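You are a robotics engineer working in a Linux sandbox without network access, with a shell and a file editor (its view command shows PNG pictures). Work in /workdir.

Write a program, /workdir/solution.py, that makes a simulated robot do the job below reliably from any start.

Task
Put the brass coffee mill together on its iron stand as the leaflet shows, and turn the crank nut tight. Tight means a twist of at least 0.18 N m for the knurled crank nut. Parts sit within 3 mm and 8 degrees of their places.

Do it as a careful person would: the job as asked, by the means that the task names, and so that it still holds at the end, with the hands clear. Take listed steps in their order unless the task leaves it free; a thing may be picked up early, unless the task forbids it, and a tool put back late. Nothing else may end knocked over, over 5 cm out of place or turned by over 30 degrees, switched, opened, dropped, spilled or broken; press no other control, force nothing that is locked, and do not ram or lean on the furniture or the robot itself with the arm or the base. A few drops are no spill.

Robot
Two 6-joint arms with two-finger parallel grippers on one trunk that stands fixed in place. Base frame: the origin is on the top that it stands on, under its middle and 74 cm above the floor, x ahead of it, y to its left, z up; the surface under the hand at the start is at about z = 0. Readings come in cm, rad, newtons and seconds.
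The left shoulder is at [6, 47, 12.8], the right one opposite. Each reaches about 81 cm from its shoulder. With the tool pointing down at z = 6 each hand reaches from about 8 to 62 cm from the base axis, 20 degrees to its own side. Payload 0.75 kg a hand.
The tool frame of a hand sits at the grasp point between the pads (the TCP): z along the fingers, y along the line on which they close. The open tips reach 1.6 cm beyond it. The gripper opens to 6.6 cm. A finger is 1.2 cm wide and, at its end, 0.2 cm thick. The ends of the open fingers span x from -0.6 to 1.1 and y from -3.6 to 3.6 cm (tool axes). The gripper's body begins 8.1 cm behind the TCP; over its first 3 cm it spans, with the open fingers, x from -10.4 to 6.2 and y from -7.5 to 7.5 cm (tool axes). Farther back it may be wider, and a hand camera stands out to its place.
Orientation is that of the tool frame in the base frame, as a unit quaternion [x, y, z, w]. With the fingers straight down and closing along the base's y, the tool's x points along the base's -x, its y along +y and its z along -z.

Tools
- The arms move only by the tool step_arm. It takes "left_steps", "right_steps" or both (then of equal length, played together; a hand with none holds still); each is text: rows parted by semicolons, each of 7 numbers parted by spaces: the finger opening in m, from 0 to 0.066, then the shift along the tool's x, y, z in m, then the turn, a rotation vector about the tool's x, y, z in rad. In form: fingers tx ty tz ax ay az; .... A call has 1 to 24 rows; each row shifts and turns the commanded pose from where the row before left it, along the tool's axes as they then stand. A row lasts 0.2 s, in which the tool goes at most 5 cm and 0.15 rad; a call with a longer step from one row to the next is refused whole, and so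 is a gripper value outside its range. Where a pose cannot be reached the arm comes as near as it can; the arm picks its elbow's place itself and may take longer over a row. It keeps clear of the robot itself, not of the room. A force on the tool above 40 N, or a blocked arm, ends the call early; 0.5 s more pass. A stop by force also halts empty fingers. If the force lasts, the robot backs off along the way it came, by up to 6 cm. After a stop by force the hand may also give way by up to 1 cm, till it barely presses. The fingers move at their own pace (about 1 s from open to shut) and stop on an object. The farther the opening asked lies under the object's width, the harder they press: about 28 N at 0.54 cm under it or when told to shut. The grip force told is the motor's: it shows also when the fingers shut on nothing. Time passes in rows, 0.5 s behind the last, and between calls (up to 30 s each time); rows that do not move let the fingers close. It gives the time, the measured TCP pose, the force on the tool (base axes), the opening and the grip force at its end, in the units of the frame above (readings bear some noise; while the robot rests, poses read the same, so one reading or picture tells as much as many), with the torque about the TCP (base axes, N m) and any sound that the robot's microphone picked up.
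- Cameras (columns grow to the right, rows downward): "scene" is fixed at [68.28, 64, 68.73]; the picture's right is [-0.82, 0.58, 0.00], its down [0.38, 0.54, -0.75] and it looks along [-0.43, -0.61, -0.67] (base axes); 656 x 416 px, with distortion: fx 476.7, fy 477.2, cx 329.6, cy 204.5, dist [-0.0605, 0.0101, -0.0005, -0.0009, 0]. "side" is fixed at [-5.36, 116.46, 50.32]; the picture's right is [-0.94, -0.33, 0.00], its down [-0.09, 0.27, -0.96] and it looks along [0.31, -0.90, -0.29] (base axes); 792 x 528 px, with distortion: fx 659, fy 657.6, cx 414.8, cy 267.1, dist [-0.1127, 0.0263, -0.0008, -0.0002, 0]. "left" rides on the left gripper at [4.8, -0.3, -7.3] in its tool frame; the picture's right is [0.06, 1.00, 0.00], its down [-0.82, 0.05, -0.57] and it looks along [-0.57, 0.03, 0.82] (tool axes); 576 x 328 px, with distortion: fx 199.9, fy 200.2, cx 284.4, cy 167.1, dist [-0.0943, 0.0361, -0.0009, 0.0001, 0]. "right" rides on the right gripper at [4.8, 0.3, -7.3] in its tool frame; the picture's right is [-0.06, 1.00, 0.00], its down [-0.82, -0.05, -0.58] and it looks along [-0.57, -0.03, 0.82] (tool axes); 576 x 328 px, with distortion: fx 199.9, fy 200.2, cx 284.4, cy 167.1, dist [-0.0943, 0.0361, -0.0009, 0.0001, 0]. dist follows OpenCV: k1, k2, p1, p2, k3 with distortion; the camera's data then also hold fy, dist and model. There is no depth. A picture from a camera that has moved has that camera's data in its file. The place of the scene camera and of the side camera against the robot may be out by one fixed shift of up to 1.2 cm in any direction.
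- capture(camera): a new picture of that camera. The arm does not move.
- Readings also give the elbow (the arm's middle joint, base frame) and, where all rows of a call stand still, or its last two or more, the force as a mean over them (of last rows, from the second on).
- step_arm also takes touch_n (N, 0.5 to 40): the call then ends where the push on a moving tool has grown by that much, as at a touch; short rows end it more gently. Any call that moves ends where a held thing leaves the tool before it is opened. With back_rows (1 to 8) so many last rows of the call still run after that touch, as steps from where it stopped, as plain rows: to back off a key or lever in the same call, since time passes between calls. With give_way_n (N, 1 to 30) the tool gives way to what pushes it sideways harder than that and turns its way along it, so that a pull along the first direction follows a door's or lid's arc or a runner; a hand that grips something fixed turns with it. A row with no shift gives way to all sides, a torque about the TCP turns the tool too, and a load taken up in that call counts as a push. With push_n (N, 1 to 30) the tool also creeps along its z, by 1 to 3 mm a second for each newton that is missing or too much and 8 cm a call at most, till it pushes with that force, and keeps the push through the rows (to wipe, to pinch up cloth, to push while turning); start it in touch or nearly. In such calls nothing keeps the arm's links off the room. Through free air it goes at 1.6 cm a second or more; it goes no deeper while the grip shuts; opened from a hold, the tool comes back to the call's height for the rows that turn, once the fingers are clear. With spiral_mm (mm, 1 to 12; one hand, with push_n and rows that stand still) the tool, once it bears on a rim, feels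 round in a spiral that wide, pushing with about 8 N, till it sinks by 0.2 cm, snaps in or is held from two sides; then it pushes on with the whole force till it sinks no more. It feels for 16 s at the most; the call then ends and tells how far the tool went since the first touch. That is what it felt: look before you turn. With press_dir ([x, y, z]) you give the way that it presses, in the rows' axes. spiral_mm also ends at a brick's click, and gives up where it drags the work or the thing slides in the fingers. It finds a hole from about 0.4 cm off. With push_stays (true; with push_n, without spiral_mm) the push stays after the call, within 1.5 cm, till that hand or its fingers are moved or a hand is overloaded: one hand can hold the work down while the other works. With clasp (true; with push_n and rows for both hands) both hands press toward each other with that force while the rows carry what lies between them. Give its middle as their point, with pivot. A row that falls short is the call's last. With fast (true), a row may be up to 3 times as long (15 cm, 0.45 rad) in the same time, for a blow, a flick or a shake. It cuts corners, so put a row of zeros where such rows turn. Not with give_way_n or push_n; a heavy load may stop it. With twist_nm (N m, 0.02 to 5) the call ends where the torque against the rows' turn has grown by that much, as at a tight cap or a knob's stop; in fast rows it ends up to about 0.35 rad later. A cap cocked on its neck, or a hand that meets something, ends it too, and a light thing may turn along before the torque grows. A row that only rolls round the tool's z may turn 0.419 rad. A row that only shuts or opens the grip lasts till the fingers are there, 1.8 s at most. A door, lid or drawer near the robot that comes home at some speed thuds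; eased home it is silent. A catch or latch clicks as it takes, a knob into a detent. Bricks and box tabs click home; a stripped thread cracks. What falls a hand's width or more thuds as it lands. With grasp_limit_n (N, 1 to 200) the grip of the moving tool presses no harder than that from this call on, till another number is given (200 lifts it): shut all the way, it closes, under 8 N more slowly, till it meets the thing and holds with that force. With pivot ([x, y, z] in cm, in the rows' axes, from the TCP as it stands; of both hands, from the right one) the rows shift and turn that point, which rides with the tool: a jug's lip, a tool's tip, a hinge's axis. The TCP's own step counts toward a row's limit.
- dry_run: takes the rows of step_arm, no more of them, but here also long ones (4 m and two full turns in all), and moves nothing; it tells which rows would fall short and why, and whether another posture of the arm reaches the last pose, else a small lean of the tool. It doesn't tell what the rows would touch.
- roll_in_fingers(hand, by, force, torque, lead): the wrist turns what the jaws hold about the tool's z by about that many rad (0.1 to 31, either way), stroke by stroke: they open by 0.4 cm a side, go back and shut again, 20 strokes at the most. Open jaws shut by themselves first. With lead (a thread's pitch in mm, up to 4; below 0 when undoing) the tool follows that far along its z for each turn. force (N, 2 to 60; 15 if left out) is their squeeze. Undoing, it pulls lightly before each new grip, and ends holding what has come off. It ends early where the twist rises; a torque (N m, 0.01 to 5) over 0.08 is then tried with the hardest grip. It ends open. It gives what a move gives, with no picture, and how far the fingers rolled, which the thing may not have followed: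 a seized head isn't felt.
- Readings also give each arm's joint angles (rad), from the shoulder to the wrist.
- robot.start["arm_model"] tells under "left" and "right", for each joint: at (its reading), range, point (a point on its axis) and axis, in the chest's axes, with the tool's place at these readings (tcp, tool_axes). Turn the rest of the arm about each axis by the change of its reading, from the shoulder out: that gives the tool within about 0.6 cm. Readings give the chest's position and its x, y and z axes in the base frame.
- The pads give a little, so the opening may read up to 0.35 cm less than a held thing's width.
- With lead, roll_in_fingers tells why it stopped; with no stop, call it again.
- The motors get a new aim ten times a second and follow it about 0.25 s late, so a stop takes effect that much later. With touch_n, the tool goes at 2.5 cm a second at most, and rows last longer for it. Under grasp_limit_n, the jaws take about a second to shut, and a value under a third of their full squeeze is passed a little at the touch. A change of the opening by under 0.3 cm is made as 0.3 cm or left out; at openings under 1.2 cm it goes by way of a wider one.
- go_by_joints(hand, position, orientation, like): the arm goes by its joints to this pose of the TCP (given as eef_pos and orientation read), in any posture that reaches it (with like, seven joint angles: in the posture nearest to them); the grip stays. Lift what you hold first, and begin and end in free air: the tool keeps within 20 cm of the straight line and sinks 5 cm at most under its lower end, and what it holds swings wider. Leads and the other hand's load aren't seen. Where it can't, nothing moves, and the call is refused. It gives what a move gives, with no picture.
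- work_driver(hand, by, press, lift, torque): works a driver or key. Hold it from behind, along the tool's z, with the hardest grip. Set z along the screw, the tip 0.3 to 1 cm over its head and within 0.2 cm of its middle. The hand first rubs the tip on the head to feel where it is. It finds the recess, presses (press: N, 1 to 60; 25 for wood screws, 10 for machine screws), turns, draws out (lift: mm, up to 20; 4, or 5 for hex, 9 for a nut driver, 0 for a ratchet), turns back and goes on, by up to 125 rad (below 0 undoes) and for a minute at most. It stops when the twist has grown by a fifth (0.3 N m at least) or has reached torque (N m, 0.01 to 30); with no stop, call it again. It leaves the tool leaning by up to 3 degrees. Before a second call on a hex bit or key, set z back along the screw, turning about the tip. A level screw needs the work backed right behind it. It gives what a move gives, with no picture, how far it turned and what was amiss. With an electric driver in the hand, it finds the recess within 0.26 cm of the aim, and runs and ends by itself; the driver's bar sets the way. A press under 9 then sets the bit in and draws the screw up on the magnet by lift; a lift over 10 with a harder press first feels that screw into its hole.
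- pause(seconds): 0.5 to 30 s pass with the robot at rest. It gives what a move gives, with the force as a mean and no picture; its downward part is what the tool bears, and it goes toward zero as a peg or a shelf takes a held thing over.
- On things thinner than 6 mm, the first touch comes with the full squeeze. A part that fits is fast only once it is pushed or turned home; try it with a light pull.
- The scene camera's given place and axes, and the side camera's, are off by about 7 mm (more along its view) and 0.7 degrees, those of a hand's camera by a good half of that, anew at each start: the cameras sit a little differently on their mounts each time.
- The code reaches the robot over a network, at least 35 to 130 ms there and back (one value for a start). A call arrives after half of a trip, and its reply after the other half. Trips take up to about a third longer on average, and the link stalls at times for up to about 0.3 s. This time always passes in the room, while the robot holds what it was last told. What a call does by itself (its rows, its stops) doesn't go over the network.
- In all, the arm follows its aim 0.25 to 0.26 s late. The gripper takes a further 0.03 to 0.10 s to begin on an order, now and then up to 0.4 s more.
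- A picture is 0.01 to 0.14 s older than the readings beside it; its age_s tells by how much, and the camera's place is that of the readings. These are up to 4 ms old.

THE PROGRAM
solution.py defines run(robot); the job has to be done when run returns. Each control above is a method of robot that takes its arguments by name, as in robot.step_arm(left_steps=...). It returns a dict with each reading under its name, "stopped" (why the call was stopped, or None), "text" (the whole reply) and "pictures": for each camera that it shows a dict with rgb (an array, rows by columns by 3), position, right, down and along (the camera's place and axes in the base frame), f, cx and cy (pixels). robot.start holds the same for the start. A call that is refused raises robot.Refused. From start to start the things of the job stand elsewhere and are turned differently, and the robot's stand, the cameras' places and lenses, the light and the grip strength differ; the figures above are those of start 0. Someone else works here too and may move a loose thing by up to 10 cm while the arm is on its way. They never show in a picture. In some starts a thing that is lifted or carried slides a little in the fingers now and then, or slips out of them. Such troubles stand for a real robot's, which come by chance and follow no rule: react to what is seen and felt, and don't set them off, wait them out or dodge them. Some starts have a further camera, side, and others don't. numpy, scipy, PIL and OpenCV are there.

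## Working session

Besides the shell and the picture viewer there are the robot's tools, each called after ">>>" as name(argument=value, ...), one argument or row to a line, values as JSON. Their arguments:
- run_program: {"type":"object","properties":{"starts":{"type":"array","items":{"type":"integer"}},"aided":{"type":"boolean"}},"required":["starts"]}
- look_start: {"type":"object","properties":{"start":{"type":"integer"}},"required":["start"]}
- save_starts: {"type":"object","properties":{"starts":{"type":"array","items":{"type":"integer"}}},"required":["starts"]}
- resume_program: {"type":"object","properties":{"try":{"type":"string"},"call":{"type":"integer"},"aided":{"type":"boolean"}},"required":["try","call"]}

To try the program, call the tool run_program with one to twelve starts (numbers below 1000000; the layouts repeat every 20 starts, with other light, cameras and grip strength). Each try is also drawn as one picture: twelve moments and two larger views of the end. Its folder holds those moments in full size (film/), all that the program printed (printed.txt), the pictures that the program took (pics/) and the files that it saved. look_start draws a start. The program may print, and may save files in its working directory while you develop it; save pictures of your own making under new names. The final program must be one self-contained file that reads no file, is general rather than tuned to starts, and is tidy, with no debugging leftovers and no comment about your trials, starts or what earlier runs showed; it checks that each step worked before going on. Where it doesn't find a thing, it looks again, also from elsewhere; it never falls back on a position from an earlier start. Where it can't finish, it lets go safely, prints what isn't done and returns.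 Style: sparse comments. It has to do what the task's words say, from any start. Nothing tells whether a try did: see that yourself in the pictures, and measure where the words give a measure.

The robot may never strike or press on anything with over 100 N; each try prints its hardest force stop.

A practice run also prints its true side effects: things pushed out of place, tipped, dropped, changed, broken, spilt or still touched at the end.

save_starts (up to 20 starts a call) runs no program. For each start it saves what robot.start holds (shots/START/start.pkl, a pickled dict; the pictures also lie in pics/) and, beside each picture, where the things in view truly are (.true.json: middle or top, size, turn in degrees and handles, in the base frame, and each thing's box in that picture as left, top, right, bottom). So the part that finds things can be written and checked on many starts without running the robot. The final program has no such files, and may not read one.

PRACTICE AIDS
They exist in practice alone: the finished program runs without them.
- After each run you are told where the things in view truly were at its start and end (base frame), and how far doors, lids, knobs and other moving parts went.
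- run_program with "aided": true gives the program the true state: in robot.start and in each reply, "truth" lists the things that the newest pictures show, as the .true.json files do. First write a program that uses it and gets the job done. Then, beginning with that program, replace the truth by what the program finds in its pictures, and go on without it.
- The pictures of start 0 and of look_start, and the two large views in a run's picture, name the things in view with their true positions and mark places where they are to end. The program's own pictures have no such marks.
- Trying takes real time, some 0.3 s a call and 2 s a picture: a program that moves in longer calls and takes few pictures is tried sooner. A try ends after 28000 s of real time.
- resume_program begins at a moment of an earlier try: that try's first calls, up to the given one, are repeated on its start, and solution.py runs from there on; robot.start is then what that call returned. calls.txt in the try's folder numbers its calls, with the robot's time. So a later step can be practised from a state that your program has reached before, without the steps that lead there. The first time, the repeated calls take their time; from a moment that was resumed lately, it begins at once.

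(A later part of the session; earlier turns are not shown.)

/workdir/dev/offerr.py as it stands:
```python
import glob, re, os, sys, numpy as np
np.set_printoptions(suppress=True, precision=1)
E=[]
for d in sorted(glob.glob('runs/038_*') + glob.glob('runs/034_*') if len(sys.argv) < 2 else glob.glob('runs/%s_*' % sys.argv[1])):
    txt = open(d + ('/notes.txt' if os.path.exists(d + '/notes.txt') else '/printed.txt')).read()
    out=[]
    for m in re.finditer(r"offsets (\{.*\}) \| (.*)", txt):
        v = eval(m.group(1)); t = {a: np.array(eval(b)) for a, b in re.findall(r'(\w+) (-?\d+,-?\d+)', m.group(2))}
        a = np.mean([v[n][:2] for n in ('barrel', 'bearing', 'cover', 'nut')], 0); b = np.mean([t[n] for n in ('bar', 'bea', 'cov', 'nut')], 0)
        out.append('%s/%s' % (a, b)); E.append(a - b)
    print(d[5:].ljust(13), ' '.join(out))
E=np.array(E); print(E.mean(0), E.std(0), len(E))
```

```bash
cd /workdir && cat src/h_job.py && sed -n 1,75p src/b_sizes.py
```

```text
# ---------------------------------------------------------------- finding things

SURE = 0.6


class Scout:
    """Looks over the table with the hands' cameras and keeps the map."""

    def __init__(self, room):
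        self.room, self.map, self.lost, self.fallen = room, room.map, {}, set()

    def survey(self):
        arms, views = self.room.arms, []
        for arm in arms:
            arm.opening = 6.6
            arm.follow(arm.line(arm.at_side(20, 36, 24, -10), 3))
        for arm in arms:
            for place in ((20, 36, 22, -10), (34, 28, 22, -10), (28, 12, 22, 0), (14, 20, 22, -5), (24, 22, 21, 22)):
                arm.follow(arm.line(arm.at_side(*place), 3))
                views.append(arm.look())
            arm.find_mount(views[-5:])
            arm.follow(arm.line(arm.at_side(20, 38, 26, 0), 3))
        for view in views:
            self.map.sightings += detect(view, list(SHAPES))
        for doubt in (2.5, 1.0):
            self.map.identify(['stand'], doubt)
        for doubt in (1.0, 0.6, 0.4, 0.4):
            self.map.identify(list(SHAPES), doubt)
        for view in views:
            view.T = view.arm.camera(view.q)
        self.room.board = find_board(views)
        note_map(self)  # DEV
        self.search(list(SHAPES), views)

    def worth(self, view, P):
        """How well a picture shows each of these points: near, aslant, and not behind a tall part."""
        eye = view.T[:3, 3]
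        far = np.linalg.norm(P - eye, axis=1)
        slant = np.arccos((eye[2] - P[:, 2]) / far) / DEG
        worth = view.shows(view.project(P)) * np.minimum(1, (24 / far) ** 2)
        for name, T in self.room.things().items():
            if name in self.room.stack or name == 'barrel':
                radius, height = SIZE[name]
                block = Box(T[:3, 3] - (radius, radius, 0), T[:3, 3] + (radius, radius, height))
                worth *= (block.hits(eye, P - eye)[:, 0] > 1) | (block.distance(P) < 0)
        return worth * np.interp(slant, (5, 25, 52, 62), (0.2, 1, 1, 0))

    def search(self, names, views=()):
        """Looks from further places until these parts are found for sure."""
        views, grid = list(views), table_grid(3, 2.5).reshape(-1, 3)
        x, y, _ = apply(inv(self.room.board), grid).T
        likely = np.exp(-np.maximum(outside(np.abs(x) - 15, np.abs(y) - 30), 0) / 6) * (x < 17)
        for near in [self.lost[name] for name in names if name in self.lost]:
            likely = likely * 0.1 + np.exp(-(np.linalg.norm((grid - near)[:, :2], axis=1) / 13) ** 2) * (x < 17)
        for looks in range(14):
            doubtful = [name for name in names if self.map.support(name) < SURE - 0.02 * looks]
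            if not doubtful:
                return
            if looks == 7:
                self.fallen.update(name for name in doubtful if name in FALLEN and self.map.support(name) < 0.3)
            weak = [self.map.spots[name] for name in doubtful if name in self.map.spots]
            belief = np.clip([(spot.support - 0.15) / 0.35 for spot in weak], 0.1, 0.9)
            P = np.vstack([grid, *[apply(spot.T, UP) for spot in weak]])
            seen = sum((self.worth(view, P) for view in views), np.zeros(len(P)))
            unseen = likely * np.exp(-1.5 * seen[:len(grid)])
            interest = np.r_[unseen / unseen.sum() * (len(doubtful) - belief.sum()), belief * 0.6 ** seen[len(grid):]]
            views.append(self.go_and_see(P, interest, views).look())
            self.map.sightings += detect(views[-1], self.room.loose, self.fallen & set(names))
            self.map.identify(self.room.loose)
            note_map(self, doubtful)  # DEV

    def go_and_see(self, P, interest, views):
        """Sends a free hand to where it sees most of what is of interest."""
        room, options = self.room, []
        for arm in [arm for arm in room.arms if not arm.part]:
            view = copy.copy(arm.view)
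            for x, y, z, turn in itertools.product(range(4, 45, 8), range(-36, 37, 8), (15, 22), (-50, 0, 50)):
                q = arm.joints(arm.over(np.array([x, y, z]), 5, turn))
                if strain(q) < 2:
                    view.T = arm.camera(q)
                    fresh = min([1] + [norm(view.T[:3, 3] - old.T[:3, 3]) / 12 for old in views])
                    options.append((self.worth(view, P) @ interest * fresh, arm, q))
        return self.send(options, 4)

    def send(self, options, margin):
        """Takes a hand to the best of these postures that has room; options are worth, arm and joint angles."""
        room = self.room
        for worth, arm, q in sorted(options, key=lambda option: -option[0]):
            arm.opening = 6.6
            skin, other = arm.skin(q), arm.other
            if worth > -np.inf and min(room.distance(skin).min(), room.above_floor(skin).min()) > margin:
                if room.from_arm(other, other.q, skin).min() < 12:
                    room.park(other)
                room.go(arm, arm.true_chain(q)[0])
                return arm
        raise Trouble('there is no place to look from')

    def close_views(self, point):
        """Three pictures of a point from close by, from sides as different as the hands can reach."""
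        views = []
        for _ in range(3):
            options, rays = [], [unit(view.T[:3, 3] - point) for view in views]
            for arm, lean, turn, back in itertools.product(self.room.arms, (5, 20, 35), range(-90, 91, 30), (6, 9, 13)):
                q = arm.joints(backed(arm.over(point, lean, turn), back))
                fresh = min([1] + [norm(unit(arm.camera(q)[:3, 3] - point) - ray) for ray in rays])
                same = bool(views) and arm is views[-1].arm
                options.append((fresh + 0.3 * same - abs(lean - 20) / 200 - back / 20 - strain(q) / 12, arm, q))
            views.append(self.send(options, 2.2).look())
        return views

    def inspect(self, name):
        """Tells which way up a part lies that may have toppled."""
        middle, poses = blob_middle(name), [self.map.spots[name].T]
        point = apply(poses[0], middle)
        views = self.close_views(point)
        sightings = [s for view in views for s in detect(view, [name], [name]) if norm(apply(s.T, middle) - point) < 5]
        for s in sorted(sightings, key=lambda s: -s.likeness):
            for T in [s.T] + [s.T @ pose(SIZE[name][1] * UP, rot_y(np.pi))] * (name in ('cup', 'ring', 'barrel')):
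                if len(poses) < 24 and all(norm((T - U)[:3, 2]) + norm((T - U)[:3, 3]) / 5 > 0.25 for U in poses):
                    poses.append(T)
        around, verdicts = [(SHAPES[other], U) for other, U in self.room.things().items() if other != name], []
        for T in poses:
            spread = spread_of(name, 0.35, 0.02 if name in SHAFTS else 0.035)
            fits = [best_fit(view, SHAPES[name], T, spread, 0.5, others=around) for view in views]
            weight = sum(evidence(view, name, found) for view, found in zip(views, fits))
            clearest = max(fits, key=lambda found: found.score * found.seen)
            verdicts.append((weight * (1 if toppled(T) else 1.1), clearest))
        note_verdicts(name, verdicts)  # DEV
        found = max(verdicts, key=lambda verdict: verdict[0])[1]
        if found.score < 0.45:
            raise Lost(name, point)
        self.map.spots[name].T, self.map.spots[name].sightings = found.T, ()

    def sight(self, arm, name, T, shift, lean):
        """A part's pose from close by."""
        view = arm.look()
        around = [(SHAPES[other], U) for other, U in self.room.things().items()
                  if other != name and norm(U[:3, 3] - T[:3, 3]) < 14]
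        found = best_fit(view, SHAPES[name], T, spread_of(name, shift, lean, 0.6 * shift), 0.58, others=around)
        overlay(view, [found])  # DEV
        note('sight', name, found.T[:3, 3] - T[:3, 3], 'tilt %.0f score %.2f like %.2f' % (tilt(found.T) / DEG, found.score, likeness(view, name, found)))  # DEV
        if found.score < 0.45:
            raise Lost(name, T[:3, 3])
        return self.room.surfaced(found.T, view.T[:3, 3])

    def watch(self, eye, height, busy):
        """Sends the free hand to look at the tower, clear of these postures of the other; says whether it could."""
        room, options = self.room, []
        arm, point = eye.other, apply(room.stand, height * UP)
        across = facing(arm.true_chain(busy[-1])[0])
        for far, lean, turn, above in itertools.product((11.5, 14.5, 18), (35, 45, 55), range(-30, 31, 15), (3, 7)):
            yaw = eye.azimuth(point) + turn * DEG
            q = eye.joints(pose(point - far * level(yaw) + above * UP, attitude(yaw, lean * DEG)))
            cost = strain(q) + 0.15 * far + 1.5 * abs(np.cos(yaw - across)) + 0.1 * above + 0.02 * abs(lean - 45)
            options.append((cost + min(1, 10 * norm(q - eye.q)), q))
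        eye.opening = 6.6
        for cost, q in sorted(options, key=lambda option: option[0]):
            P = eye.skin(q)
            if (cost < np.inf and min(room.distance(P).min(), room.above_floor(P).min()) > MARGIN
                    and all(room.from_arm(arm, posture, P).min() > 4 for posture in [arm.q, *busy])):
                if norm(q - eye.q) > 0.06 or eye.width < 6:
                    room.go(eye, eye.true_chain(q)[0], False)
                return True
        room.park(eye, False)
        return False

    def surround(self, height):
        """Sends both hands to look at the tower."""
        for eye in sorted(self.room.arms, key=lambda arm: norm((arm.tool - self.room.stand)[:2, 3])):
            self.watch(eye, height, [eye.other.q])

    def find_square(self):
        """The turn of the spindle's square, from close pictures that one hand takes from three sides."""
        arm = min(self.room.arms, key=lambda arm: norm((arm.tool - self.room.stand)[:2, 3]))
        top, yaws = apply(self.room.stand, 17.6 * UP), np.arange(0, 90, 5) * DEG
        square = Shape(Box((-0.34, -0.34, 0), (0.34, 0.34, 0.85), brass=False))
        thread = Lathe([(0, 0.85), (0.29, 0.85), (0.29, 1.55), (0.2, 1.7), (0, 1.7)], brass=False)
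        crown = Shape(thread, SHAPES['bearing'].solids[1].moved(-3.2), SHAPES['cover'].solids[0].moved(-2.2))
        scores = np.zeros(len(yaws))
        for turn in (0, -28, 28):
            self.room.go(arm, arm.over(top + 2.5 * UP - level(arm.azimuth(top) + turn * DEG), 20, turn))
            view = arm.look()
            found = best_fit(view, crown, pose(top), spread_of('cover', 0.3, 0.01), others=[(square, pose(top))])
            overlay(view, [found])  # DEV
            top = found.T[:3, 3] if found.score > 0.45 else top
            scores += [fit(view, square, pose(top, rot_z(yaw)), np.array([0.03, 0.03, 0.05, 0.003, 0.003, 0.02]),
                           others=[(Shape(thread), pose(top))], tries=300).score for yaw in yaws]
        scores = sum(weight * np.roll(scores, k) for k, weight in zip(range(-2, 3), (1, 2, 3, 2, 1)))
        note('square %.0f' % (yaws[scores.argmax()] / DEG), (scores * 100 / 27).astype(int), tstr('spindle'))  # DEV
        return yaws[scores.argmax()]


# Each part's origin is the middle of its foot; the crank's is that of its hub, with its bar along x.
SHAPES = {
    'stand': Shape(Lathe([(0, 0), (5.5, 0), (5.5, 1.1), (5.2, 1.4), (3.5, 1.4), (3.2, 3.6), (2.8, 3.6), (2.65, 3.3),
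                          (2.65, 1.4), (0, 1.4)], brass=False)),
    'cup': Shape(Lathe([(0, 0), (2.45, 0), (2.55, 0.1), (2.55, 4.8), (2.34, 4.8), (2.34, 0.3), (0, 0.3)])),
    'housing': Shape(Lathe([(1.95, 0), (2.08, 0), (2.25, 0.3), (2.25, 0.8), (2.55, 0.8), (2.55, 2.6), (2.3, 2.6),
                            (2.3, 1.6), (1.95, 1)]),
                     Lathe([(0.55, 0), (1.2, 0), (1.2, 1.2), (0.65, 1.2), (0.55, 0.95)])),
    'spindle': Shape(Lathe([(0, 0), (0.45, 0), (0.45, 1), (1.4, 1), (1.4, 1.2), (0.7, 3.07), (0.5, 3.07), (0.5, 12),
                            (0.42, 12), (0.42, 12.85), (0.29, 12.85), (0.29, 13.55), (0.2, 13.7), (0, 13.7)],
                           brass=False)),
    'ring': Shape(Lathe([(1.5, 0), (2.12, 0), (2.2, 0.1), (2.2, 2.23), (2.1, 2.4), (1.7, 2.4)], brass=False)),
    'barrel': Shape(Lathe([(2.31, 0), (2.55, 0), (2.55, 7), (2.31, 7)])),
    'bearing': Shape(Lathe([(1.9, 0), (2.1, 0), (2.25, 0.3), (2.25, 0.6), (2.55, 0.6), (2.55, 1), (1.9, 1)]),
                     Lathe([(0.53, 0), (0.9, 0), (0.9, 2.6), (0.78, 2.8), (0.53, 2.8)])),
    'cover': Shape(Lathe([(1, 0), (2.55, 0), (2.55, 0.8), (2.39, 1.15), (1.98, 1.45), (1.15, 1.7), (0.95, 1.7)])),
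    'crank': Shape(Lathe([(0, 0), (1.06, 0), (1.06, 0.95), (0, 0.95)]), Box((0.9, -0.57, 0), (7.75, 0.57, 0.32)),
                   Box((-0.36, -0.36, 0.94), (0.36, 0.36, 0.96), brass=False),
                   Lathe([(0, 0.32), (0.64, 0.32), (0.98, 0.9), (0.98, 2.65), (0.6, 3.3), (0, 3.3)], (7.27, 0, 0))),
    'nut': Shape(Lathe([(0, 0), (0.9, 0), (0.9, 0.22), (1.3, 0.22), (1.3, 1.25), (0.9, 1.55), (0.45, 1.75), (0, 1.8)])),
}
SIZE = {'stand': (5.5, 3.6), 'cup': (2.55, 4.8), 'housing': (2.55, 2.6), 'spindle': (1.4, 13.7), 'ring': (2.2, 2.4),
        'barrel': (2.55, 7.0), 'bearing': (2.55, 2.8), 'cover': (2.55, 1.7), 'crank': (1.06, 3.3), 'nut': (1.3, 1.8)}

# For a part that has toppled: the angles about its x axis at which it can lie, the point to take it by, its width
# there, and the tilt from which it still falls back on its foot.
Fallen = collections.namedtuple('Fallen', 'angles handle width steady')
FALLEN = {
    'cup': Fallen((90, 180), (0, 0, 2.6), 5.1, 20),
    'housing': Fallen((90, 180), (0, 0, 1.6), 5.1, 30),
    'spindle': Fallen((95,), (0, 0, 5.5), 1.0, -1),
    'ring': Fallen((90, 180), (0, 0, 1.2), 4.4, 30),
    'barrel': Fallen((90, 180), (0, 0, 3.5), 5.1, 10),
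    'bearing': Fallen((134, 180), (0, 0, 0.8), 5.1, 45),
    'cover': Fallen((90, 150, 180), (0, 0, 0.5), 5.1, 70),
    'crank': Fallen((90, -90), (7.27, 0, 1.9), 2.0, 5),
    'nut': Fallen((90, 150, 180), (0, 0, 0.85), 2.55, 30),
}

# A finger's outline as its camera sees it, in the tool frame with the jaws shut, and the rest of what it hides.
FINGER = np.array([(1.88, 2.57, -3.76), (0.86, 0.04, 1.63), (-0.11, -0.01, 1.5), (-2.6, 0.7, -5.07)])
FINGER_SHADE = np.array([(2.6, 4.5, -4.6), (-3.2, 1.0, -6.5), (-1.0, 6.0, -6.5)])
PAD = np.array([0.35, 0.0, 1.1])
FINGERTIP = np.array([0.7, 0.0, 1.6])


@functools.lru_cache(None)
def gripper(width):
    """Boxes in the tool frame that enclose the gripper."""
    boxes = [Box((-2.6, -7.5, -10.5), (2.2, 7.5, -8.1)), Box((-10.4, -2.4, -14), (-2.6, 2.4, -10)),
             Box((2.2, -1.8, -10.5), (6.2, 1.8, -7.2)), Box((-3.6, -3.6, -23), (3.6, 3.6, -10.5))]
    for x0, x1, thick, z0, z1 in ((-0.3, 0.9, 0.4, 0.7, 1.6), (-0.9, 1.3, 1.1, -0.8, 0.7),
                                  (-1.7, 1.7, 2.0, -2.8, -0.8), (-2.8, 2.4, 3.0, -8.1, -2.8)):
        boxes += [Box((x0, y, z0), (x1, y + thick, z1)) for y in (width / 2, -width / 2 - thick)]
    return Shape(*boxes)


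# Plain solids that enclose each part, for keeping clear of it.
BULK = {name: Shape(Drum(*size)) for name, size in SIZE.items()}
BULK.update(stand=Shape(Drum(5.5, 1.4), Drum(3.5, 3.6)), spindle=Shape(Drum(1.4, 3), Drum(0.5, 13.7)),
            crank=Shape(Drum(1.06, 0.95), Box((0.9, -0.57, 0), (7.3, 0.57, 0.32)), Drum(1, 3.3, 7.27)))
```

```bash
cd /workdir && python3 dev/drift.py; echo; python3 dev/offerr.py; cat dev/devlib.py | head -120; cat mk.sh final.sh; nproc
```

```text
034_start20   [33.1, -0.6]  llrr |c 0,0    |h 0,0 -1,-1    |r 0,0 -1,1 -1,1      |n 0,0 0,1 -1,2 0,1         |t 0,-1 -1,-2 -2,-2 -2,-2   |e 1,-2 0,-1 -1,-1   
034_start22   [34.0, -8.0]  rlrr |c -1,0   |h -1,0 -2,1    |r -1,0 -1,1 -2,2     |n -1,0 -1,1 -2,2 -3,1      |t 0,0 0,1 0,2 -1,2         |e 1,-1 1,0 0,0      
034_start23   [29.0, -3.0]  rllr |c 0,0    |h 1,0 1,0      |r 1,1 1,1 2,0        |n 1,1 1,1 2,0 2,1          |t 1,-1 1,-1 1,-1 0,-2      |e 1,-1 1,0 1,-1     
034_start27   [34.0, -8.0]  llrr |c 0,-1   |h 0,-1 -1,-1   |r 0,0 0,0 0,0        |n 1,0 1,1 2,1 2,1          |t 0,-1 0,-2 1,-1 0,-2      |e 0,-2 1,-1 0,-2    
034_start30   [24.0, -8.0]  lrlr |c 0,-1   |h 0,-1 1,0     |r 0,-1 0,-1 -1,-1    |n 0,0 0,1 0,1 0,-1         |t 0,-1 0,-1 0,-1 -1,-2     |e 0,-1 0,-1 -1,-1   
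034_start31   [17.3, 2.3]   rlll |c 0,1    |h 1,0 1,0      |r 0,1 0,1 1,1        |n 0,1 -1,1 0,1 1,3         |t 1,1 0,1 1,2 2,1          |e 0,1 1,2 2,1       
034_start33   [34.0, -8.0]  rlrr |c 0,0    |h 1,0 1,-1     |r 1,0 2,0 2,0        |n 1,0 2,0 3,0 4,-1         |t 0,-1 1,-2 0,-2 0,-3      |e 0,-1 0,0 0,-1     
034_start34   [19.0, -8.9]  rlrr |c 1,0    |h 1,1 2,0      |r 1,0 2,1 3,2        |n 1,1 2,1 3,1 2,0          |t 0,-1 1,-1 2,0 0,0        |e 1,-1 2,0 0,0      
034_start36   [21.3, -6.2]  llrr |c -1,0   |h 0,-1 0,-1    |r 0,0 0,-1 1,0       |n 0,-1 0,-1 1,-1 0,-3      |t 0,-1 0,-2 0,-2 -1,-2     |e 0,-2 0,-2 0,-2    
034_start37   [29.0, 2.0]   llll |c -1,0   |h 0,-1 0,-1    |r 0,0 0,0 0,-1       |n 1,-1 1,-1 2,-2 3,-2      |t 1,0 1,1 1,2 1,2          |e 1,1 1,2 1,2       
034_start38   [29.0, -3.0]  lllr |c -1,0   |h 0,1 -1,1     |r 0,1 0,1 0,1        |n 0,0 -1,1 -1,0 -1,1       |t 0,-1 0,-2 -1,-1 -1,-2    |e 0,-2 -1,-1 0,0    
034_start39   [28.2, 5.0]   llrl |c 0,0    |h -1,0 0,-1    |r 0,-1 0,0 0,0       |n 0,-1 -1,0 -1,-1 -1,-2    |t 1,0 1,0 0,0 1,-1         |e 1,0 0,0 1,-1      
038_start100  [33.1, -0.6]  llrr |c -1,0   |h 0,-1 0,-1    |r 0,0 0,1 0,1        |n 0,0 -1,1 -1,1 -1,1       |t -1,-1 -1,-1 -1,-1 -2,-1  |e 0,-1 0,-1 0,-1    
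038_start103  [29.0, -3.0]  rllr |c 0,0    |h 1,-1 1,-1    |r 1,-1 1,-1 1,-1     |n 1,0 2,0 3,0 4,2          |t 1,0 2,-1 3,0 2,0         |e 2,-1 3,0 2,0      
038_start104  [21.1, 1.2]   llrl |c 0,0    |h 0,0 0,-1     |r 1,0 2,0 2,0        |n -1,0 0,0 -1,1 -1,0       |t 0,1 1,0 1,1 2,0          |e 1,0 1,1 2,0       
038_start107  [34.0, -8.0]  llrr |c 1,0    |h 0,-1 1,-1    |r 1,0 2,0 2,1        |n 1,-1 2,0 3,0 4,1         |t 0,-1 1,-2 1,-1 1,-2      |e 1,-2 1,-1 1,-2    
038_start2    [34.0, -8.0]  rlrr |c 1,0    |h 0,-1 0,-1    |r 1,0 1,0 2,0        |n 1,0 2,0 2,1 3,0          |t 0,-1 1,-1 1,-1 1,-2      |e 1,-1 1,-1 1,-2    
038_start31   [17.3, 2.3]   rlll |c 1,0    |h 1,0 0,-1     |r 1,-1 1,-1 2,-2     |n 1,0 1,0 2,0 1,1          |t 1,0 2,0 2,0 3,0          |e 1,0 2,0 2,0       
038_start38   [29.0, -3.0]  lllr |c 0,0    |h 0,0 0,0      |r 0,0 0,1 0,1        |n 1,1 1,1 1,2 -1,1         |t 0,-1 0,-2 0,-1 -2,-2     |e 0,-1 0,-1 -1,-1   
038_start9    [34.0, -3.0]  rlll |c 1,0    |h 0,-1 1,-1    |r -1,0 0,0 0,0       |n 0,-1 1,0 1,-1 3,-1       |t 0,-1 1,-1 0,-1 1,-2      |e 1,-1 1,-1 1,-1    

034_start20   [-1.7 -1.4]/[-2.  -1.8] [-0.9 -1.5]/[-0.5 -1.5] [-0.9 -1.1]/[-0.5 -1. ] [-0.9 -1.2]/[-0.5 -1. ]
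034_start22   [-1.4  1.1]/[-0.8  2. ] [-0.5 -0.6]/[0.2 0.2]
034_start23   [-0.5 -1.7]/[ 0.8 -1.8] [ 0.  -1.3]/[ 1.  -1.2] [-0.1 -0.8]/[ 1.  -0.5]
034_start27   [-0.2 -0.6]/[ 0.  -1.2]
034_start30   [-1.1 -1. ]/[-1.  -1.2] [-1.1 -0.9]/[-0.8 -1. ] [-0.8 -0.7]/[-0.5 -0.5]
034_start31   [ 0.8 -0.4]/[1.2 1.2]
034_start33   [-1.3 -1.5]/[-0.8 -2.2] [-0.9 -1.1]/[-0.5 -1.5] [-0.7 -1.9]/[ 0.  -1.5] [-0.8 -0.5]/[-0.5 -0.2]
034_start34   [0.2 0.7]/[0.2 0.2]
034_start36   [-1.4 -0.6]/[-1.  -1.5] [-0.6 -0.8]/[ 0.  -1.2]
034_start37   [-0.3  0.9]/[1.  1.5]
034_start38   [-1.8 -1.9]/[-1.5 -2.2] [-1.1 -1.3]/[-0.5 -1. ] [-1.2 -1.1]/[-0.5 -0.8]
034_start39   [-0.4 -0.7]/[ 0.5 -0.8] [-0.4 -0.6]/[ 0.5 -0.2]
038_start100  [-1.7 -0.7]/[-2.  -0.8] [-0.4 -0.6]/[ 0.2 -0.2]
038_start103  [ 0.3 -0.3]/[ 1.5 -0.5]
038_start104  [ 0.8 -0.5]/[ 1.2 -0.2]
038_start107  [ 0.1 -1.2]/[ 0.8 -1.8]
038_start2    [ 0.1 -1. ]/[ 1.  -1.5]
038_start31   [ 1.4 -0.8]/[ 2.2 -0.2] [ 1.2 -0.6]/[1.8 0. ]
038_start38   [-1.6 -2. ]/[-1.5 -1.2] [-1.   0.9]/[-1.  -0.8]
038_start9    [-0.7 -1. ]/[ 0.2 -1.8] [-0.1 -0.4]/[ 1.  -0.8]
[-0.6  0. ] [0.4 0.6] 39

# ---- DEV helpers
import pickle, time, traceback
np.set_printoptions(suppress=True, linewidth=220, precision=2)
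NAMES = dict(stand='iron mill stand', cup='brass grounds cup', housing='brass burr housing', spindle='steel burr spindle', ring='steel ring burr', barrel='engraved hopper barrel', bearing='spoked spindle bearing', cover='domed mill cover', crank='brass mill crank', nut='knurled crank nut')
SHORT = {v: k for k, v in NAMES.items()}
LOG, TRUTH, SPY = [], {}, []
class Spy:
    def __init__(s, robot):
        s.robot, s.start, s.Refused, s.n, s.pics, s.t = robot, robot.start, robot.Refused, 0, 0, 0
        s.note(robot.start); SPY[:] = [s]
    def note(s, r):
        for t in r.get('truth') or []:
            if t['name'] in SHORT: TRUTH[SHORT[t['name']]] = t
    def __getattr__(s, name):
        def call(**kw):
            r = getattr(s.robot, name)(**kw); s.n += 1; s.note(r); s.t = r.get('t', s.t)
            if r.get('stopped'): note('  STOPPED', r['stopped'].replace('; the commanded pose is now the measured one', ''))
            snd = [l for l in r.get('text', '').split('\n') if not l.startswith(('left', 'right', 'chest', 't:', 'taken', 'stops so far')) and l != r.get('stopped')]
            if snd: note('  TEXT', snd)
            if s.n > MAX_CALLS + 100: raise Enough()
            if name == 'capture':
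                s.pics += 1; LOG.append(dict(call=s.n, cam=kw['camera'], truth={k: dict(v) for k, v in TRUTH.items()}, fits=[]))
            return r
        return call
def note(*a):
    if SPY: print('[%d]' % SPY[0].n, *a, file=open('notes.txt', 'a'))
    else: print(*a)
def tstr(n):
    t = TRUTH.get(n); return '| true %s t%s y%.0f' % (t['centre'], t['tilt'], t['yaw']) if t else ''
def swing(a, b):
    k = np.cross(a, b)
    return rot(unit(k) * np.arctan2(norm(k), np.dot(a, b)))
def dev_fit(result, uv, w):
    result.uv, result.w = uv, w
    return result
def tpose(n, truth=None, axis=UP):
    t = (truth or TRUTH)[n]; c = np.array(t['centre'], float) - axis * SIZE[n][1] / 2
    R = swing(UP, axis) @ rot_z(t['yaw'] * DEG)
    if n == 'crank': c -= R[:, 0] * 3.6
    return pose(c, R)
def overlay(view, fits):
    if LOG: LOG[-1].update(T=view.T.copy(), hidden=np.packbits(view.hidden > 0.5), fits=[dict(T=f.T, score=f.score, uv=getattr(f, 'uv', np.zeros((0, 2))).astype(np.float32), w=getattr(f, 'w', np.zeros(0)).astype(np.float16)) for f in fits])
def note_map(job, names=None):
    out = []
    for n in names or SHAPES:
        sp = job.map.spots.get(n)
        out.append('%s %s' % (n, 'MISSING' if sp is None else '%.2f%s%s' % (sp.support, ' t%.0f' % (tilt(sp.T) / DEG) if tilt(sp.T) > 0.1 else '', ' e%.1f' % norm(sp.T[:3, 3] - tpose(n, axis=sp.T[:3, 2])[:3, 3]) if n in TRUTH else ' %s' % sp.T[:3, 3].round(0))))
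    note('map', ', '.join(out))
def note_grasp(arm, name, G):
    note('grasp miss', inv(arm.tool)[:3, :3] @ (apply(G, PAD) - apply(arm.tool, PAD)))
def note_gauge(g, part, mate, target, height, scores, trust):
    true = ''
    if g.name in TRUTH and mate in TRUTH:
        U = g.room.stack[mate]; m = tpose(mate, axis=U[:3, 2]); t = tpose(g.name, axis=part[:3, 2])[:3, 3] - apply(m, (0, 0, height - U[2, 3]))
        true = 'true %s t%s/%s' % (t, TRUTH[g.name]['tilt'], TRUTH[mate]['tilt'])
    note('gauge', g.name, mate, part[:3, 3] - target, 't%.1f' % (tilt(part) / DEG), true, (100 * scores).astype(int).tolist(), '' if min(trust) > 0.4 else 'trust %s' % np.array(trust).round(1))
def note_verdicts(name, verdicts):
    note('verdict', name, ' '.join('%.0f:t%.0f,y%.0f(%.2f)' % (w, tilt(f.T) / DEG, np.arctan2(f.T[1, 2], f.T[0, 2]) / DEG, f.score) for w, f in sorted(verdicts, key=lambda v: -v[0])[:5]), tstr(name))
def nut_truth():
    if 'nut' not in TRUTH or 'crank' not in TRUTH: return ''
    return '| n-c %d cr %d t%d %s' % (wrap(TRUTH['nut']['yaw'] - TRUTH['crank']['yaw'], 360), TRUTH['crank']['yaw'], TRUTH['crank']['tilt'], TRUTH['nut']['centre'])
def true_offsets():
    return '| ' + ' '.join('%s %d,%d' % (n[:3], *np.round(10 * (np.array(TRUTH[n]['centre']) - TRUTH['stand']['centre'])[:2])) for n in ('cup', 'housing', 'barrel', 'bearing', 'cover', 'nut') if n in TRUTH)
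class Pick(pickle.Pickler):
    def persistent_id(s, o):
        if isinstance(o, Spy): return 'robot'
        if isinstance(o, type) and globals().get(o.__name__) is o and o.__module__ == Job.__module__: return o.__name__
class Unpick(pickle.Unpickler):
    def persistent_load(s, n): return (SPY[0] if SPY else None) if n == 'robot' else globals()[n]
def checkpoint(job, name):
    arms = job.room.arms; keep = [(a.view.img, a.reply) for a in arms]
    for a in arms: a.view.img, a.reply = None, {k: v for k, v in a.reply.items() if k != 'pictures'}
    with open('state_%s_%d.pkl' % (name, SPY[0].n), 'wb') as f: Pick(f).dump((job, TRUTH, SPY[0].n))
    for a, (i, r) in zip(arms, keep): a.view.img, a.reply = i, r
    note('CHECKPOINT', name, 't %.0f cpu %.0f' % (SPY[0].t, time.process_time()))
MOVES = []
_play = Arm.play
def play(s, aims, **o):
    rec = dict(n=SPY[0].n if SPY else 0, side=s.side, part=s.part, aim0=s.aim.copy(), q0=s.q.copy(), aims=np.array(aims), way=s.way.copy(), opts=o, opening=s.opening)
    try: return _play(s, aims, **o)
    finally: MOVES.append(dict(rec, q=s.q.copy(), stopped=s.reply.get('stopped'), force=s.reply[s.side + '_contact_force'], torque=s.reply[s.side + '_wrist_torque'], width=s.width, tool=s.tool))
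Arm.play = play
RESUME, STOP_AT, MAX_CALLS = None, None, 1400
class Enough(BaseException): pass
_checkpoint = checkpoint
def checkpoint(job, name):
    _checkpoint(job, name)
    if name == STOP_AT or SPY[0].n > MAX_CALLS: raise Enough()
_run, _Job = run, Job
def run(robot):
    global Job
    spy = Spy(robot)
    try:
        if RESUME:
            job, truth, spy.n = Unpick(open(RESUME, 'rb')).load(); TRUTH.update(truth)
            Scout.survey = lambda s: None
            _Job.__init__ = lambda s, robot: s.__dict__.update(job.__dict__)
        _run(spy)
    except Enough: pass
    except Exception: print(traceback.format_exc()[-900:])
    finally:
        pickle.dump(LOG, open('log.pkl', 'wb')); pickle.dump(MOVES, open('moves.pkl', 'wb'))
        print('END calls %d pics %d cpu %.0f' % (spy.n, spy.pics, time.process_time()), ' '.join('%s%s' % (n[:3], TRUTH[n]['centre']) for n in TRUTH if n in ('stand', 'cover', 'nut')))
#!/bin/bash
# usage: mk.sh extra files...
cd /workdir; cat src/*.py "$@" > solution.py; python3 -m py_compile solution.py
#!/bin/bash
cd /workdir; cat src/*.py | grep -v '# DEV$' | python3 -c "import sys; sys.stdout.write(sys.stdin.read().rstrip() + '\n')" > solution.py
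python3 -m py_compile solution.py && python3 dev/lint.py solution.py
2
```

```bash
cd /workdir && cat dev/env.py; ls dev; sed -n 1,150p src/c_vision.py; ls runs/038_start103 runs/038_start103/pics | head -40
```

```text
import sys, glob, pickle, os
os.environ['OMP_NUM_THREADS']='1'
for f in sorted(glob.glob('/workdir/src/*.py'))+['/workdir/dev/devlib.py']: exec(compile(open(f).read(), f, 'exec'))
sys.path.insert(0,'/workdir/dev')
from sheet import sheet
def rundir(k): return sorted(glob.glob('/workdir/runs/%s*'%k), key=len)[0]
def loadlog(k): return pickle.load(open(rundir(k)+'/log.pkl','rb'))
class Fake:
    Refused = ValueError
    def __init__(s, start): s.start = start
def surveyset(k):
    d = rundir(k); start = pickle.load(open(d + '/start.pkl', 'rb')); L = loadlog(k)
    arms = [Arm(Fake(start), s) for s in ('left', 'right')]; views = []
    for a in arms:
        a.find_mount([View(e['pic']) for e in L if e['cam'] == a.side])
    for e in L:
        a = arms[e['cam'] == 'right']; a.read(e['read'])
        v = View(e['pic']); v.arm, v.q, v.T = a, a.q.copy(), a.camera(a.q); v.mask_fingers(a.tool, a.width); views.append(v)
    return arms, views, L[-1]['truth']
import json
def picfiles(k):
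    f = [p for p in glob.glob(rundir(k) + '/pics/*.png') if not os.path.basename(p).startswith('000_')]
    return sorted(f, key=lambda p: int(os.path.basename(p).split('_')[0]))
def loadpic(p):
    d = json.load(open(p[:-4] + '.json')); d['rgb'] = cv2.imread(p)[:, :, ::-1].copy(); return d
def loadstate(k, name):
    return Unpick(open(sorted(glob.glob(rundir(k) + '/state_%s*.pkl' % name))[0], 'rb')).load()[0]
def review(job, k, i, L=None, width=None):
    """the view of picture i of a run"""
    L = L or loadlog(k); e = L[i]; arm = job.arms[e['cam'] == 'right']; v = View(loadpic(picfiles(k)[i - len(L)]))
    q = solve(arm.shoulder, v.T @ inv(arm.given_mount)); v.arm, v.q, v.T = arm, q, e.get('T', arm.camera(q))
    if 'hidden' in e: v.hidden = np.unpackbits(e['hidden'])[:v.hidden.size].reshape(v.hidden.shape).astype(np.float32)
    else: v.mask_fingers(arm.true_chain(q)[0], width or 6.6)
    return v
ba.py
ba2.py
brd.py
cal1.py
cal2.py
chk.py
cov.py
cov2.py
crops.py
det1.py
det2.py
det3.py
det4.py
det5.py
det6.py
det_a.pkl
det_b.pkl
devlib.py
devlib_old.py
drift.py
ed.py
env.py
exp1.py
exp2.py
exp3.py
exp4.py
exp5.py
exp6.py
final_035.py
final_039.py
fv.pkl
items.pkl
items.py
kin0.py
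layouts.pkl
lib0.py
lib1.py
lint.py
mv.py
obs5.pkl
offerr.py
ovs.py
plan1.py
plan2.py
plot.py
prof.py
sheet.py
sight_0.pkl
sight_10.pkl
sight_11.pkl
sight_14.pkl
sight_15.pkl
sight_16.pkl
sight_19.pkl
sight_2.pkl
sight_3.pkl
sight_4.pkl
sight_6.pkl
sight_8.pkl
sq1.py
sq2.py
src_032
src_033
src_034
src_035
src_039
t1.py
t10.py
t11.py
t12.py
t13.py
t14.py
t15.py
t16.py
t17.py
t18.py
t2.py
t20.py
t21.py
t22.py
t23.py
t24.py
t25.py
t26.py
t27.py
t28.py
t29.py
t3.py
t4.py
t5.py
t6.py
t7.py
t8.py
t9.py
vis0.py
x1.py
x2.py
x3.py
x4.py
x5.py
x6.py
x7.py
x8.py
z1.py
z2.py
# ---------------------------------------------------------------- vision

class View:
    """A picture with its lens data; T is the camera's pose."""

    def __init__(self, pic):
        self.img = pic['rgb'].astype(np.float32)
        u, _, vt = np.linalg.svd(np.column_stack([pic['right'], pic['down'], pic['along']]))
        self.T = pose(pic['position'], u @ vt)
        self.f = np.array([pic['f'], pic.get('fy', pic['f'])], float)
        self.c = np.array([pic['cx'], pic['cy']], float)
        self.dist = np.array(pic.get('dist', np.zeros(5)), float)
        self.size = np.array(self.img.shape[1::-1])
        self.hidden = np.zeros(self.img.shape[:2], np.float32)

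    def project(self, P):
        q = (P - self.T[:3, 3]) @ self.T[:3, :3]
        z = np.maximum(q[..., 2], 1e-2)
        x, y = q[..., 0] / z, q[..., 1] / z
        r2 = np.minimum(x * x + y * y, 5.0)
        k1, k2, p1, p2, k3 = self.dist
        g = 1 + r2 * (k1 + r2 * (k2 + r2 * k3))
        return np.stack([x * g + 2 * p1 * x * y + p2 * (r2 + 2 * x * x),
                         y * g + p1 * (r2 + 2 * y * y) + 2 * p2 * x * y], -1) * self.f + self.c

    def rays(self, uv):
        K = np.array([[self.f[0], 0, self.c[0]], [0, self.f[1], self.c[1]], [0, 0, 1]])
        n = cv2.undistortPointsIter(np.array(uv, float).reshape(-1, 1, 2), K, self.dist, None, None, (3, 20, 1e-6))
        return unit(np.c_[n.reshape(-1, 2), np.ones(len(n))]) @ self.T[:3, :3].T

    def at(self, img, uv):
        uv = np.asarray(uv, np.float32)
        grid = uv.reshape(-1, uv.shape[-2], 2)
        out = cv2.remap(img, grid, None, cv2.INTER_LINEAR, borderMode=cv2.BORDER_REPLICATE)
        return out.reshape(uv.shape[:-1] + img.shape[2:])

    def shows(self, uv, behind_fingers=True):
        inside = ((uv > 2) & (uv < self.size - 3)).all(-1)
        return inside & (self.at(self.hidden, uv) < 0.5) if behind_fingers else inside

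    def mask_fingers(self, tool, width):
        for side in (-1, 1):
            outline = np.vstack([FINGER_SHADE[0], FINGER, FINGER_SHADE[1:]]) * [1, side, 1] + [0, side * width / 2, 0]
            fine = np.vstack([np.linspace(a, b, 8) for a, b in zip(outline, np.roll(outline, -1, 0))])
            cv2.fillPoly(self.hidden, [np.rint(self.project(apply(tool, fine))).astype(np.int32)], 1.0)
        self.hidden = cv2.dilate(self.hidden, np.ones((5, 5), np.uint8))


class Fit:
    """A shape's pose in one picture, with its information matrix and the share of its edges found."""

    def __init__(self, T, info, score, seen):
        self.T, self.info, self.score, self.seen = T, info, score, seen


def tint(rgb):
    return (rgb[..., 0] - rgb[..., 2]) / (rgb[..., 0] + rgb[..., 2] + 20)


def edge_strength(view, uv, normal, brass, reach):
    """Strength and likelihood of an edge along each normal, every half pixel from -reach to reach."""
    s = np.arange(-reach - 1, reach + 1.01, 0.5)
    line = uv[:, None] + normal[:, None] * s[:, None]
    along = (normal[:, ::-1] * [1, -1])[:, None]
    before, on, after = (view.at(view.img, line + k * along) for k in (-1.2, 0, 1.2))
    I = (before + on + after) / 3
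    across = np.linalg.norm(I[:, 3:-1] - I[:, 1:-3], axis=2)
    sideways = np.linalg.norm((after - before)[:, 2:-2], axis=2)
    gain = 10 / np.sqrt(I[:, 2:-2].mean(2) + 10)
    clean, light, colour = np.maximum(across - 0.5 * sideways, 0) * gain, I ** np.float32(1.3), tint(I)
    shadow = brass[:, None] * np.maximum(1 - np.abs(colour[:, 4:] - colour[:, :-4]) / 0.16, 0)
    return np.linalg.norm(light[:, 3:-1] - light[:, 1:-3], axis=2), clean / (clean + 15) * (1 - 0.65 * shadow)


def fit(view, shape, T, spread, others=(), held=False, tries=1500):
    """Fits a shape's edges to a picture; spread is a root of the covariance of the guess T, turns in its own axes."""
    spread = np.diag(spread) if np.ndim(spread) == 1 else spread
    spread = np.vstack([spread[:3], T[:3, :3] @ spread[3:]])
    prior = np.linalg.inv(spread @ spread.T)
    moved = np.zeros(6)
    reach = None
    for _ in range(5):
        eye = view.T[:3, 3]
        P, tangent, weight, brass = shape.edges(apply(inv(T), eye), view.f[0] / (3.0 if reach is None else 2.0))
        P, tangent = apply(T, P), tangent @ T[:3, :3].T
        uv = view.project(P)
        ok = view.shows(uv, not held) if len(P) else np.zeros(0, bool)
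        for other, where in others:
            ok[ok] = other.first_hit(apply(inv(where), eye), apply(inv(where), P[ok])) > 0.98
        if ok.sum() < 12:
            return Fit(T, np.zeros((6, 6)), 0.0, 0)
        P, tangent, weight, uv = P[ok], tangent[ok], weight[ok], uv[ok]
        normal = unit(view.project(P + 0.01 * tangent) - uv)[:, ::-1] * [1, -1]
        J = np.stack([((view.project(P + 0.01 * e) - uv) * normal).sum(1) * 100 for e in np.eye(3)], 1)
        J = np.c_[J, np.cross(P - T[:3, 3], J)]
        sway = np.sqrt(((J @ spread) ** 2).sum(1).mean())
        reach = int(np.clip(2.5 * sway + 2, 3, 30)) if reach is None else max(2, reach // 3)
        strength, likely = edge_strength(view, uv, normal, brass[ok], reach)
        d = np.zeros(6)
        if reach > 2:
            offsets = np.arange(len(P)) * likely.shape[1]
            scale = min(1.0, reach / (2.5 * sway))
            for level in range(4):
                guesses = d + rng.normal(size=(tries, 6)) @ spread.T * scale * 0.55 ** level
                guesses[0] = d
                table = cv2.GaussianBlur(likely, (0, 1), max(0.5, reach / 4 * 0.55 ** level)) * weight[:, None]
                index = np.clip(2 * (guesses @ J.T + reach) + 0.5, 0, likely.shape[1] - 1).astype(np.int32)
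                cost = (((guesses + moved) @ prior) * (guesses + moved)).sum(1)
                d = guesses[(table.take(index + offsets).sum(1) / weight.sum() - 0.003 * cost).argmax()]
        a, b, c = strength[:, :-2], strength[:, 1:-1], strength[:, 2:]
        peak = (b > a) & (b >= c)
        place = (np.arange(1, b.shape[1] + 1) + peak * 0.5 * (a - c) / np.minimum(a - 2 * b + c, -1e-6)) / 2 - reach
        for width in (1.5, 1.0, 0.7, 0.7, 0.55, 0.55):
            p = peak * likely[:, 1:-1] ** 2 * np.exp(-0.5 * ((place - (J @ d)[:, None]) / width) ** 2)
            total = p.sum(1) + 1e-9
            w = weight * total / (total + 0.08)
            info = (J * w[:, None]).T @ J
            d = np.linalg.solve(info + prior, J.T @ (w * (p * place).sum(1) / total) - prior @ moved)
        moved += d
        T = nudged(T, d)
        if reach == 2 and np.abs(J @ d).max() < 0.7:
            break
    return dev_fit(Fit(T, info, w.sum() / weight.sum(), weight.sum()), uv + normal * (J @ d)[:, None], w / weight)  # DEV
    return Fit(T, info, w.sum() / weight.sum(), weight.sum())


def find_fingers(views, width):
    """Shift of the fingers from where the camera's given mount puts them; views are in the tool frame."""
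    P, tangent = [], []
    for side in (-1, 1):
        corners = FINGER * [1, side, 1] + [0, side * width / 2, 0]
        for a, b, n in zip(corners, corners[1:], (24, 6, 24)):
            P.append(np.linspace(a, b, n + 2)[1:-1])
            tangent.append(np.tile(unit(a - b) * side, (n, 1)))
    P, tangent = np.vstack(P), np.vstack(tangent)
    view, light = views[0], np.mean([np.sqrt(v.img.max(2)) for v in views], 0)
    normal = unit(view.project(P + 0.01 * tangent) - view.project(P))[:, ::-1] * [1, -1]
    shift = np.zeros(3)
    for spread, gap in ((0.5, 4), (0.2, 2.5), (0.08, 1.5), (0.03, 0.8), (0.012, 0.6)):
        guesses = shift + rng.normal(size=(2000, 3)) * spread
        uv = view.project(P + guesses[:, None])
        contrast = np.clip(view.at(light, uv + normal * gap) - view.at(light, uv - normal * gap), -3, 6).mean(1)
        shift = guesses[contrast.argmax()]
    return shift


runs/038_start103:
calls.txt
film
film.png
log.pkl
moves.pkl
notes.txt
pics
printed.txt
solution.py
state_barrel_242.pkl
state_bearing_334.pkl
state_check_852.pkl
state_cover_395.pkl
state_crank_511.pkl
state_cup_24.pkl
state_cup_35.pkl
state_end_856.pkl
state_housing_89.pkl
state_nut_562.pkl
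state_nut_570.pkl
state_ring_183.pkl
state_spindle_129.pkl
state_tighten_620.pkl

runs/038_start103/pics:
000_left.json
000_left.png
000_right.json
000_right.png
000_scene.json
000_scene.png
000_side.json
000_side.png
005_left.json
005_left.png
007_left.json
007_left.png
009_left.json
009_left.png
```

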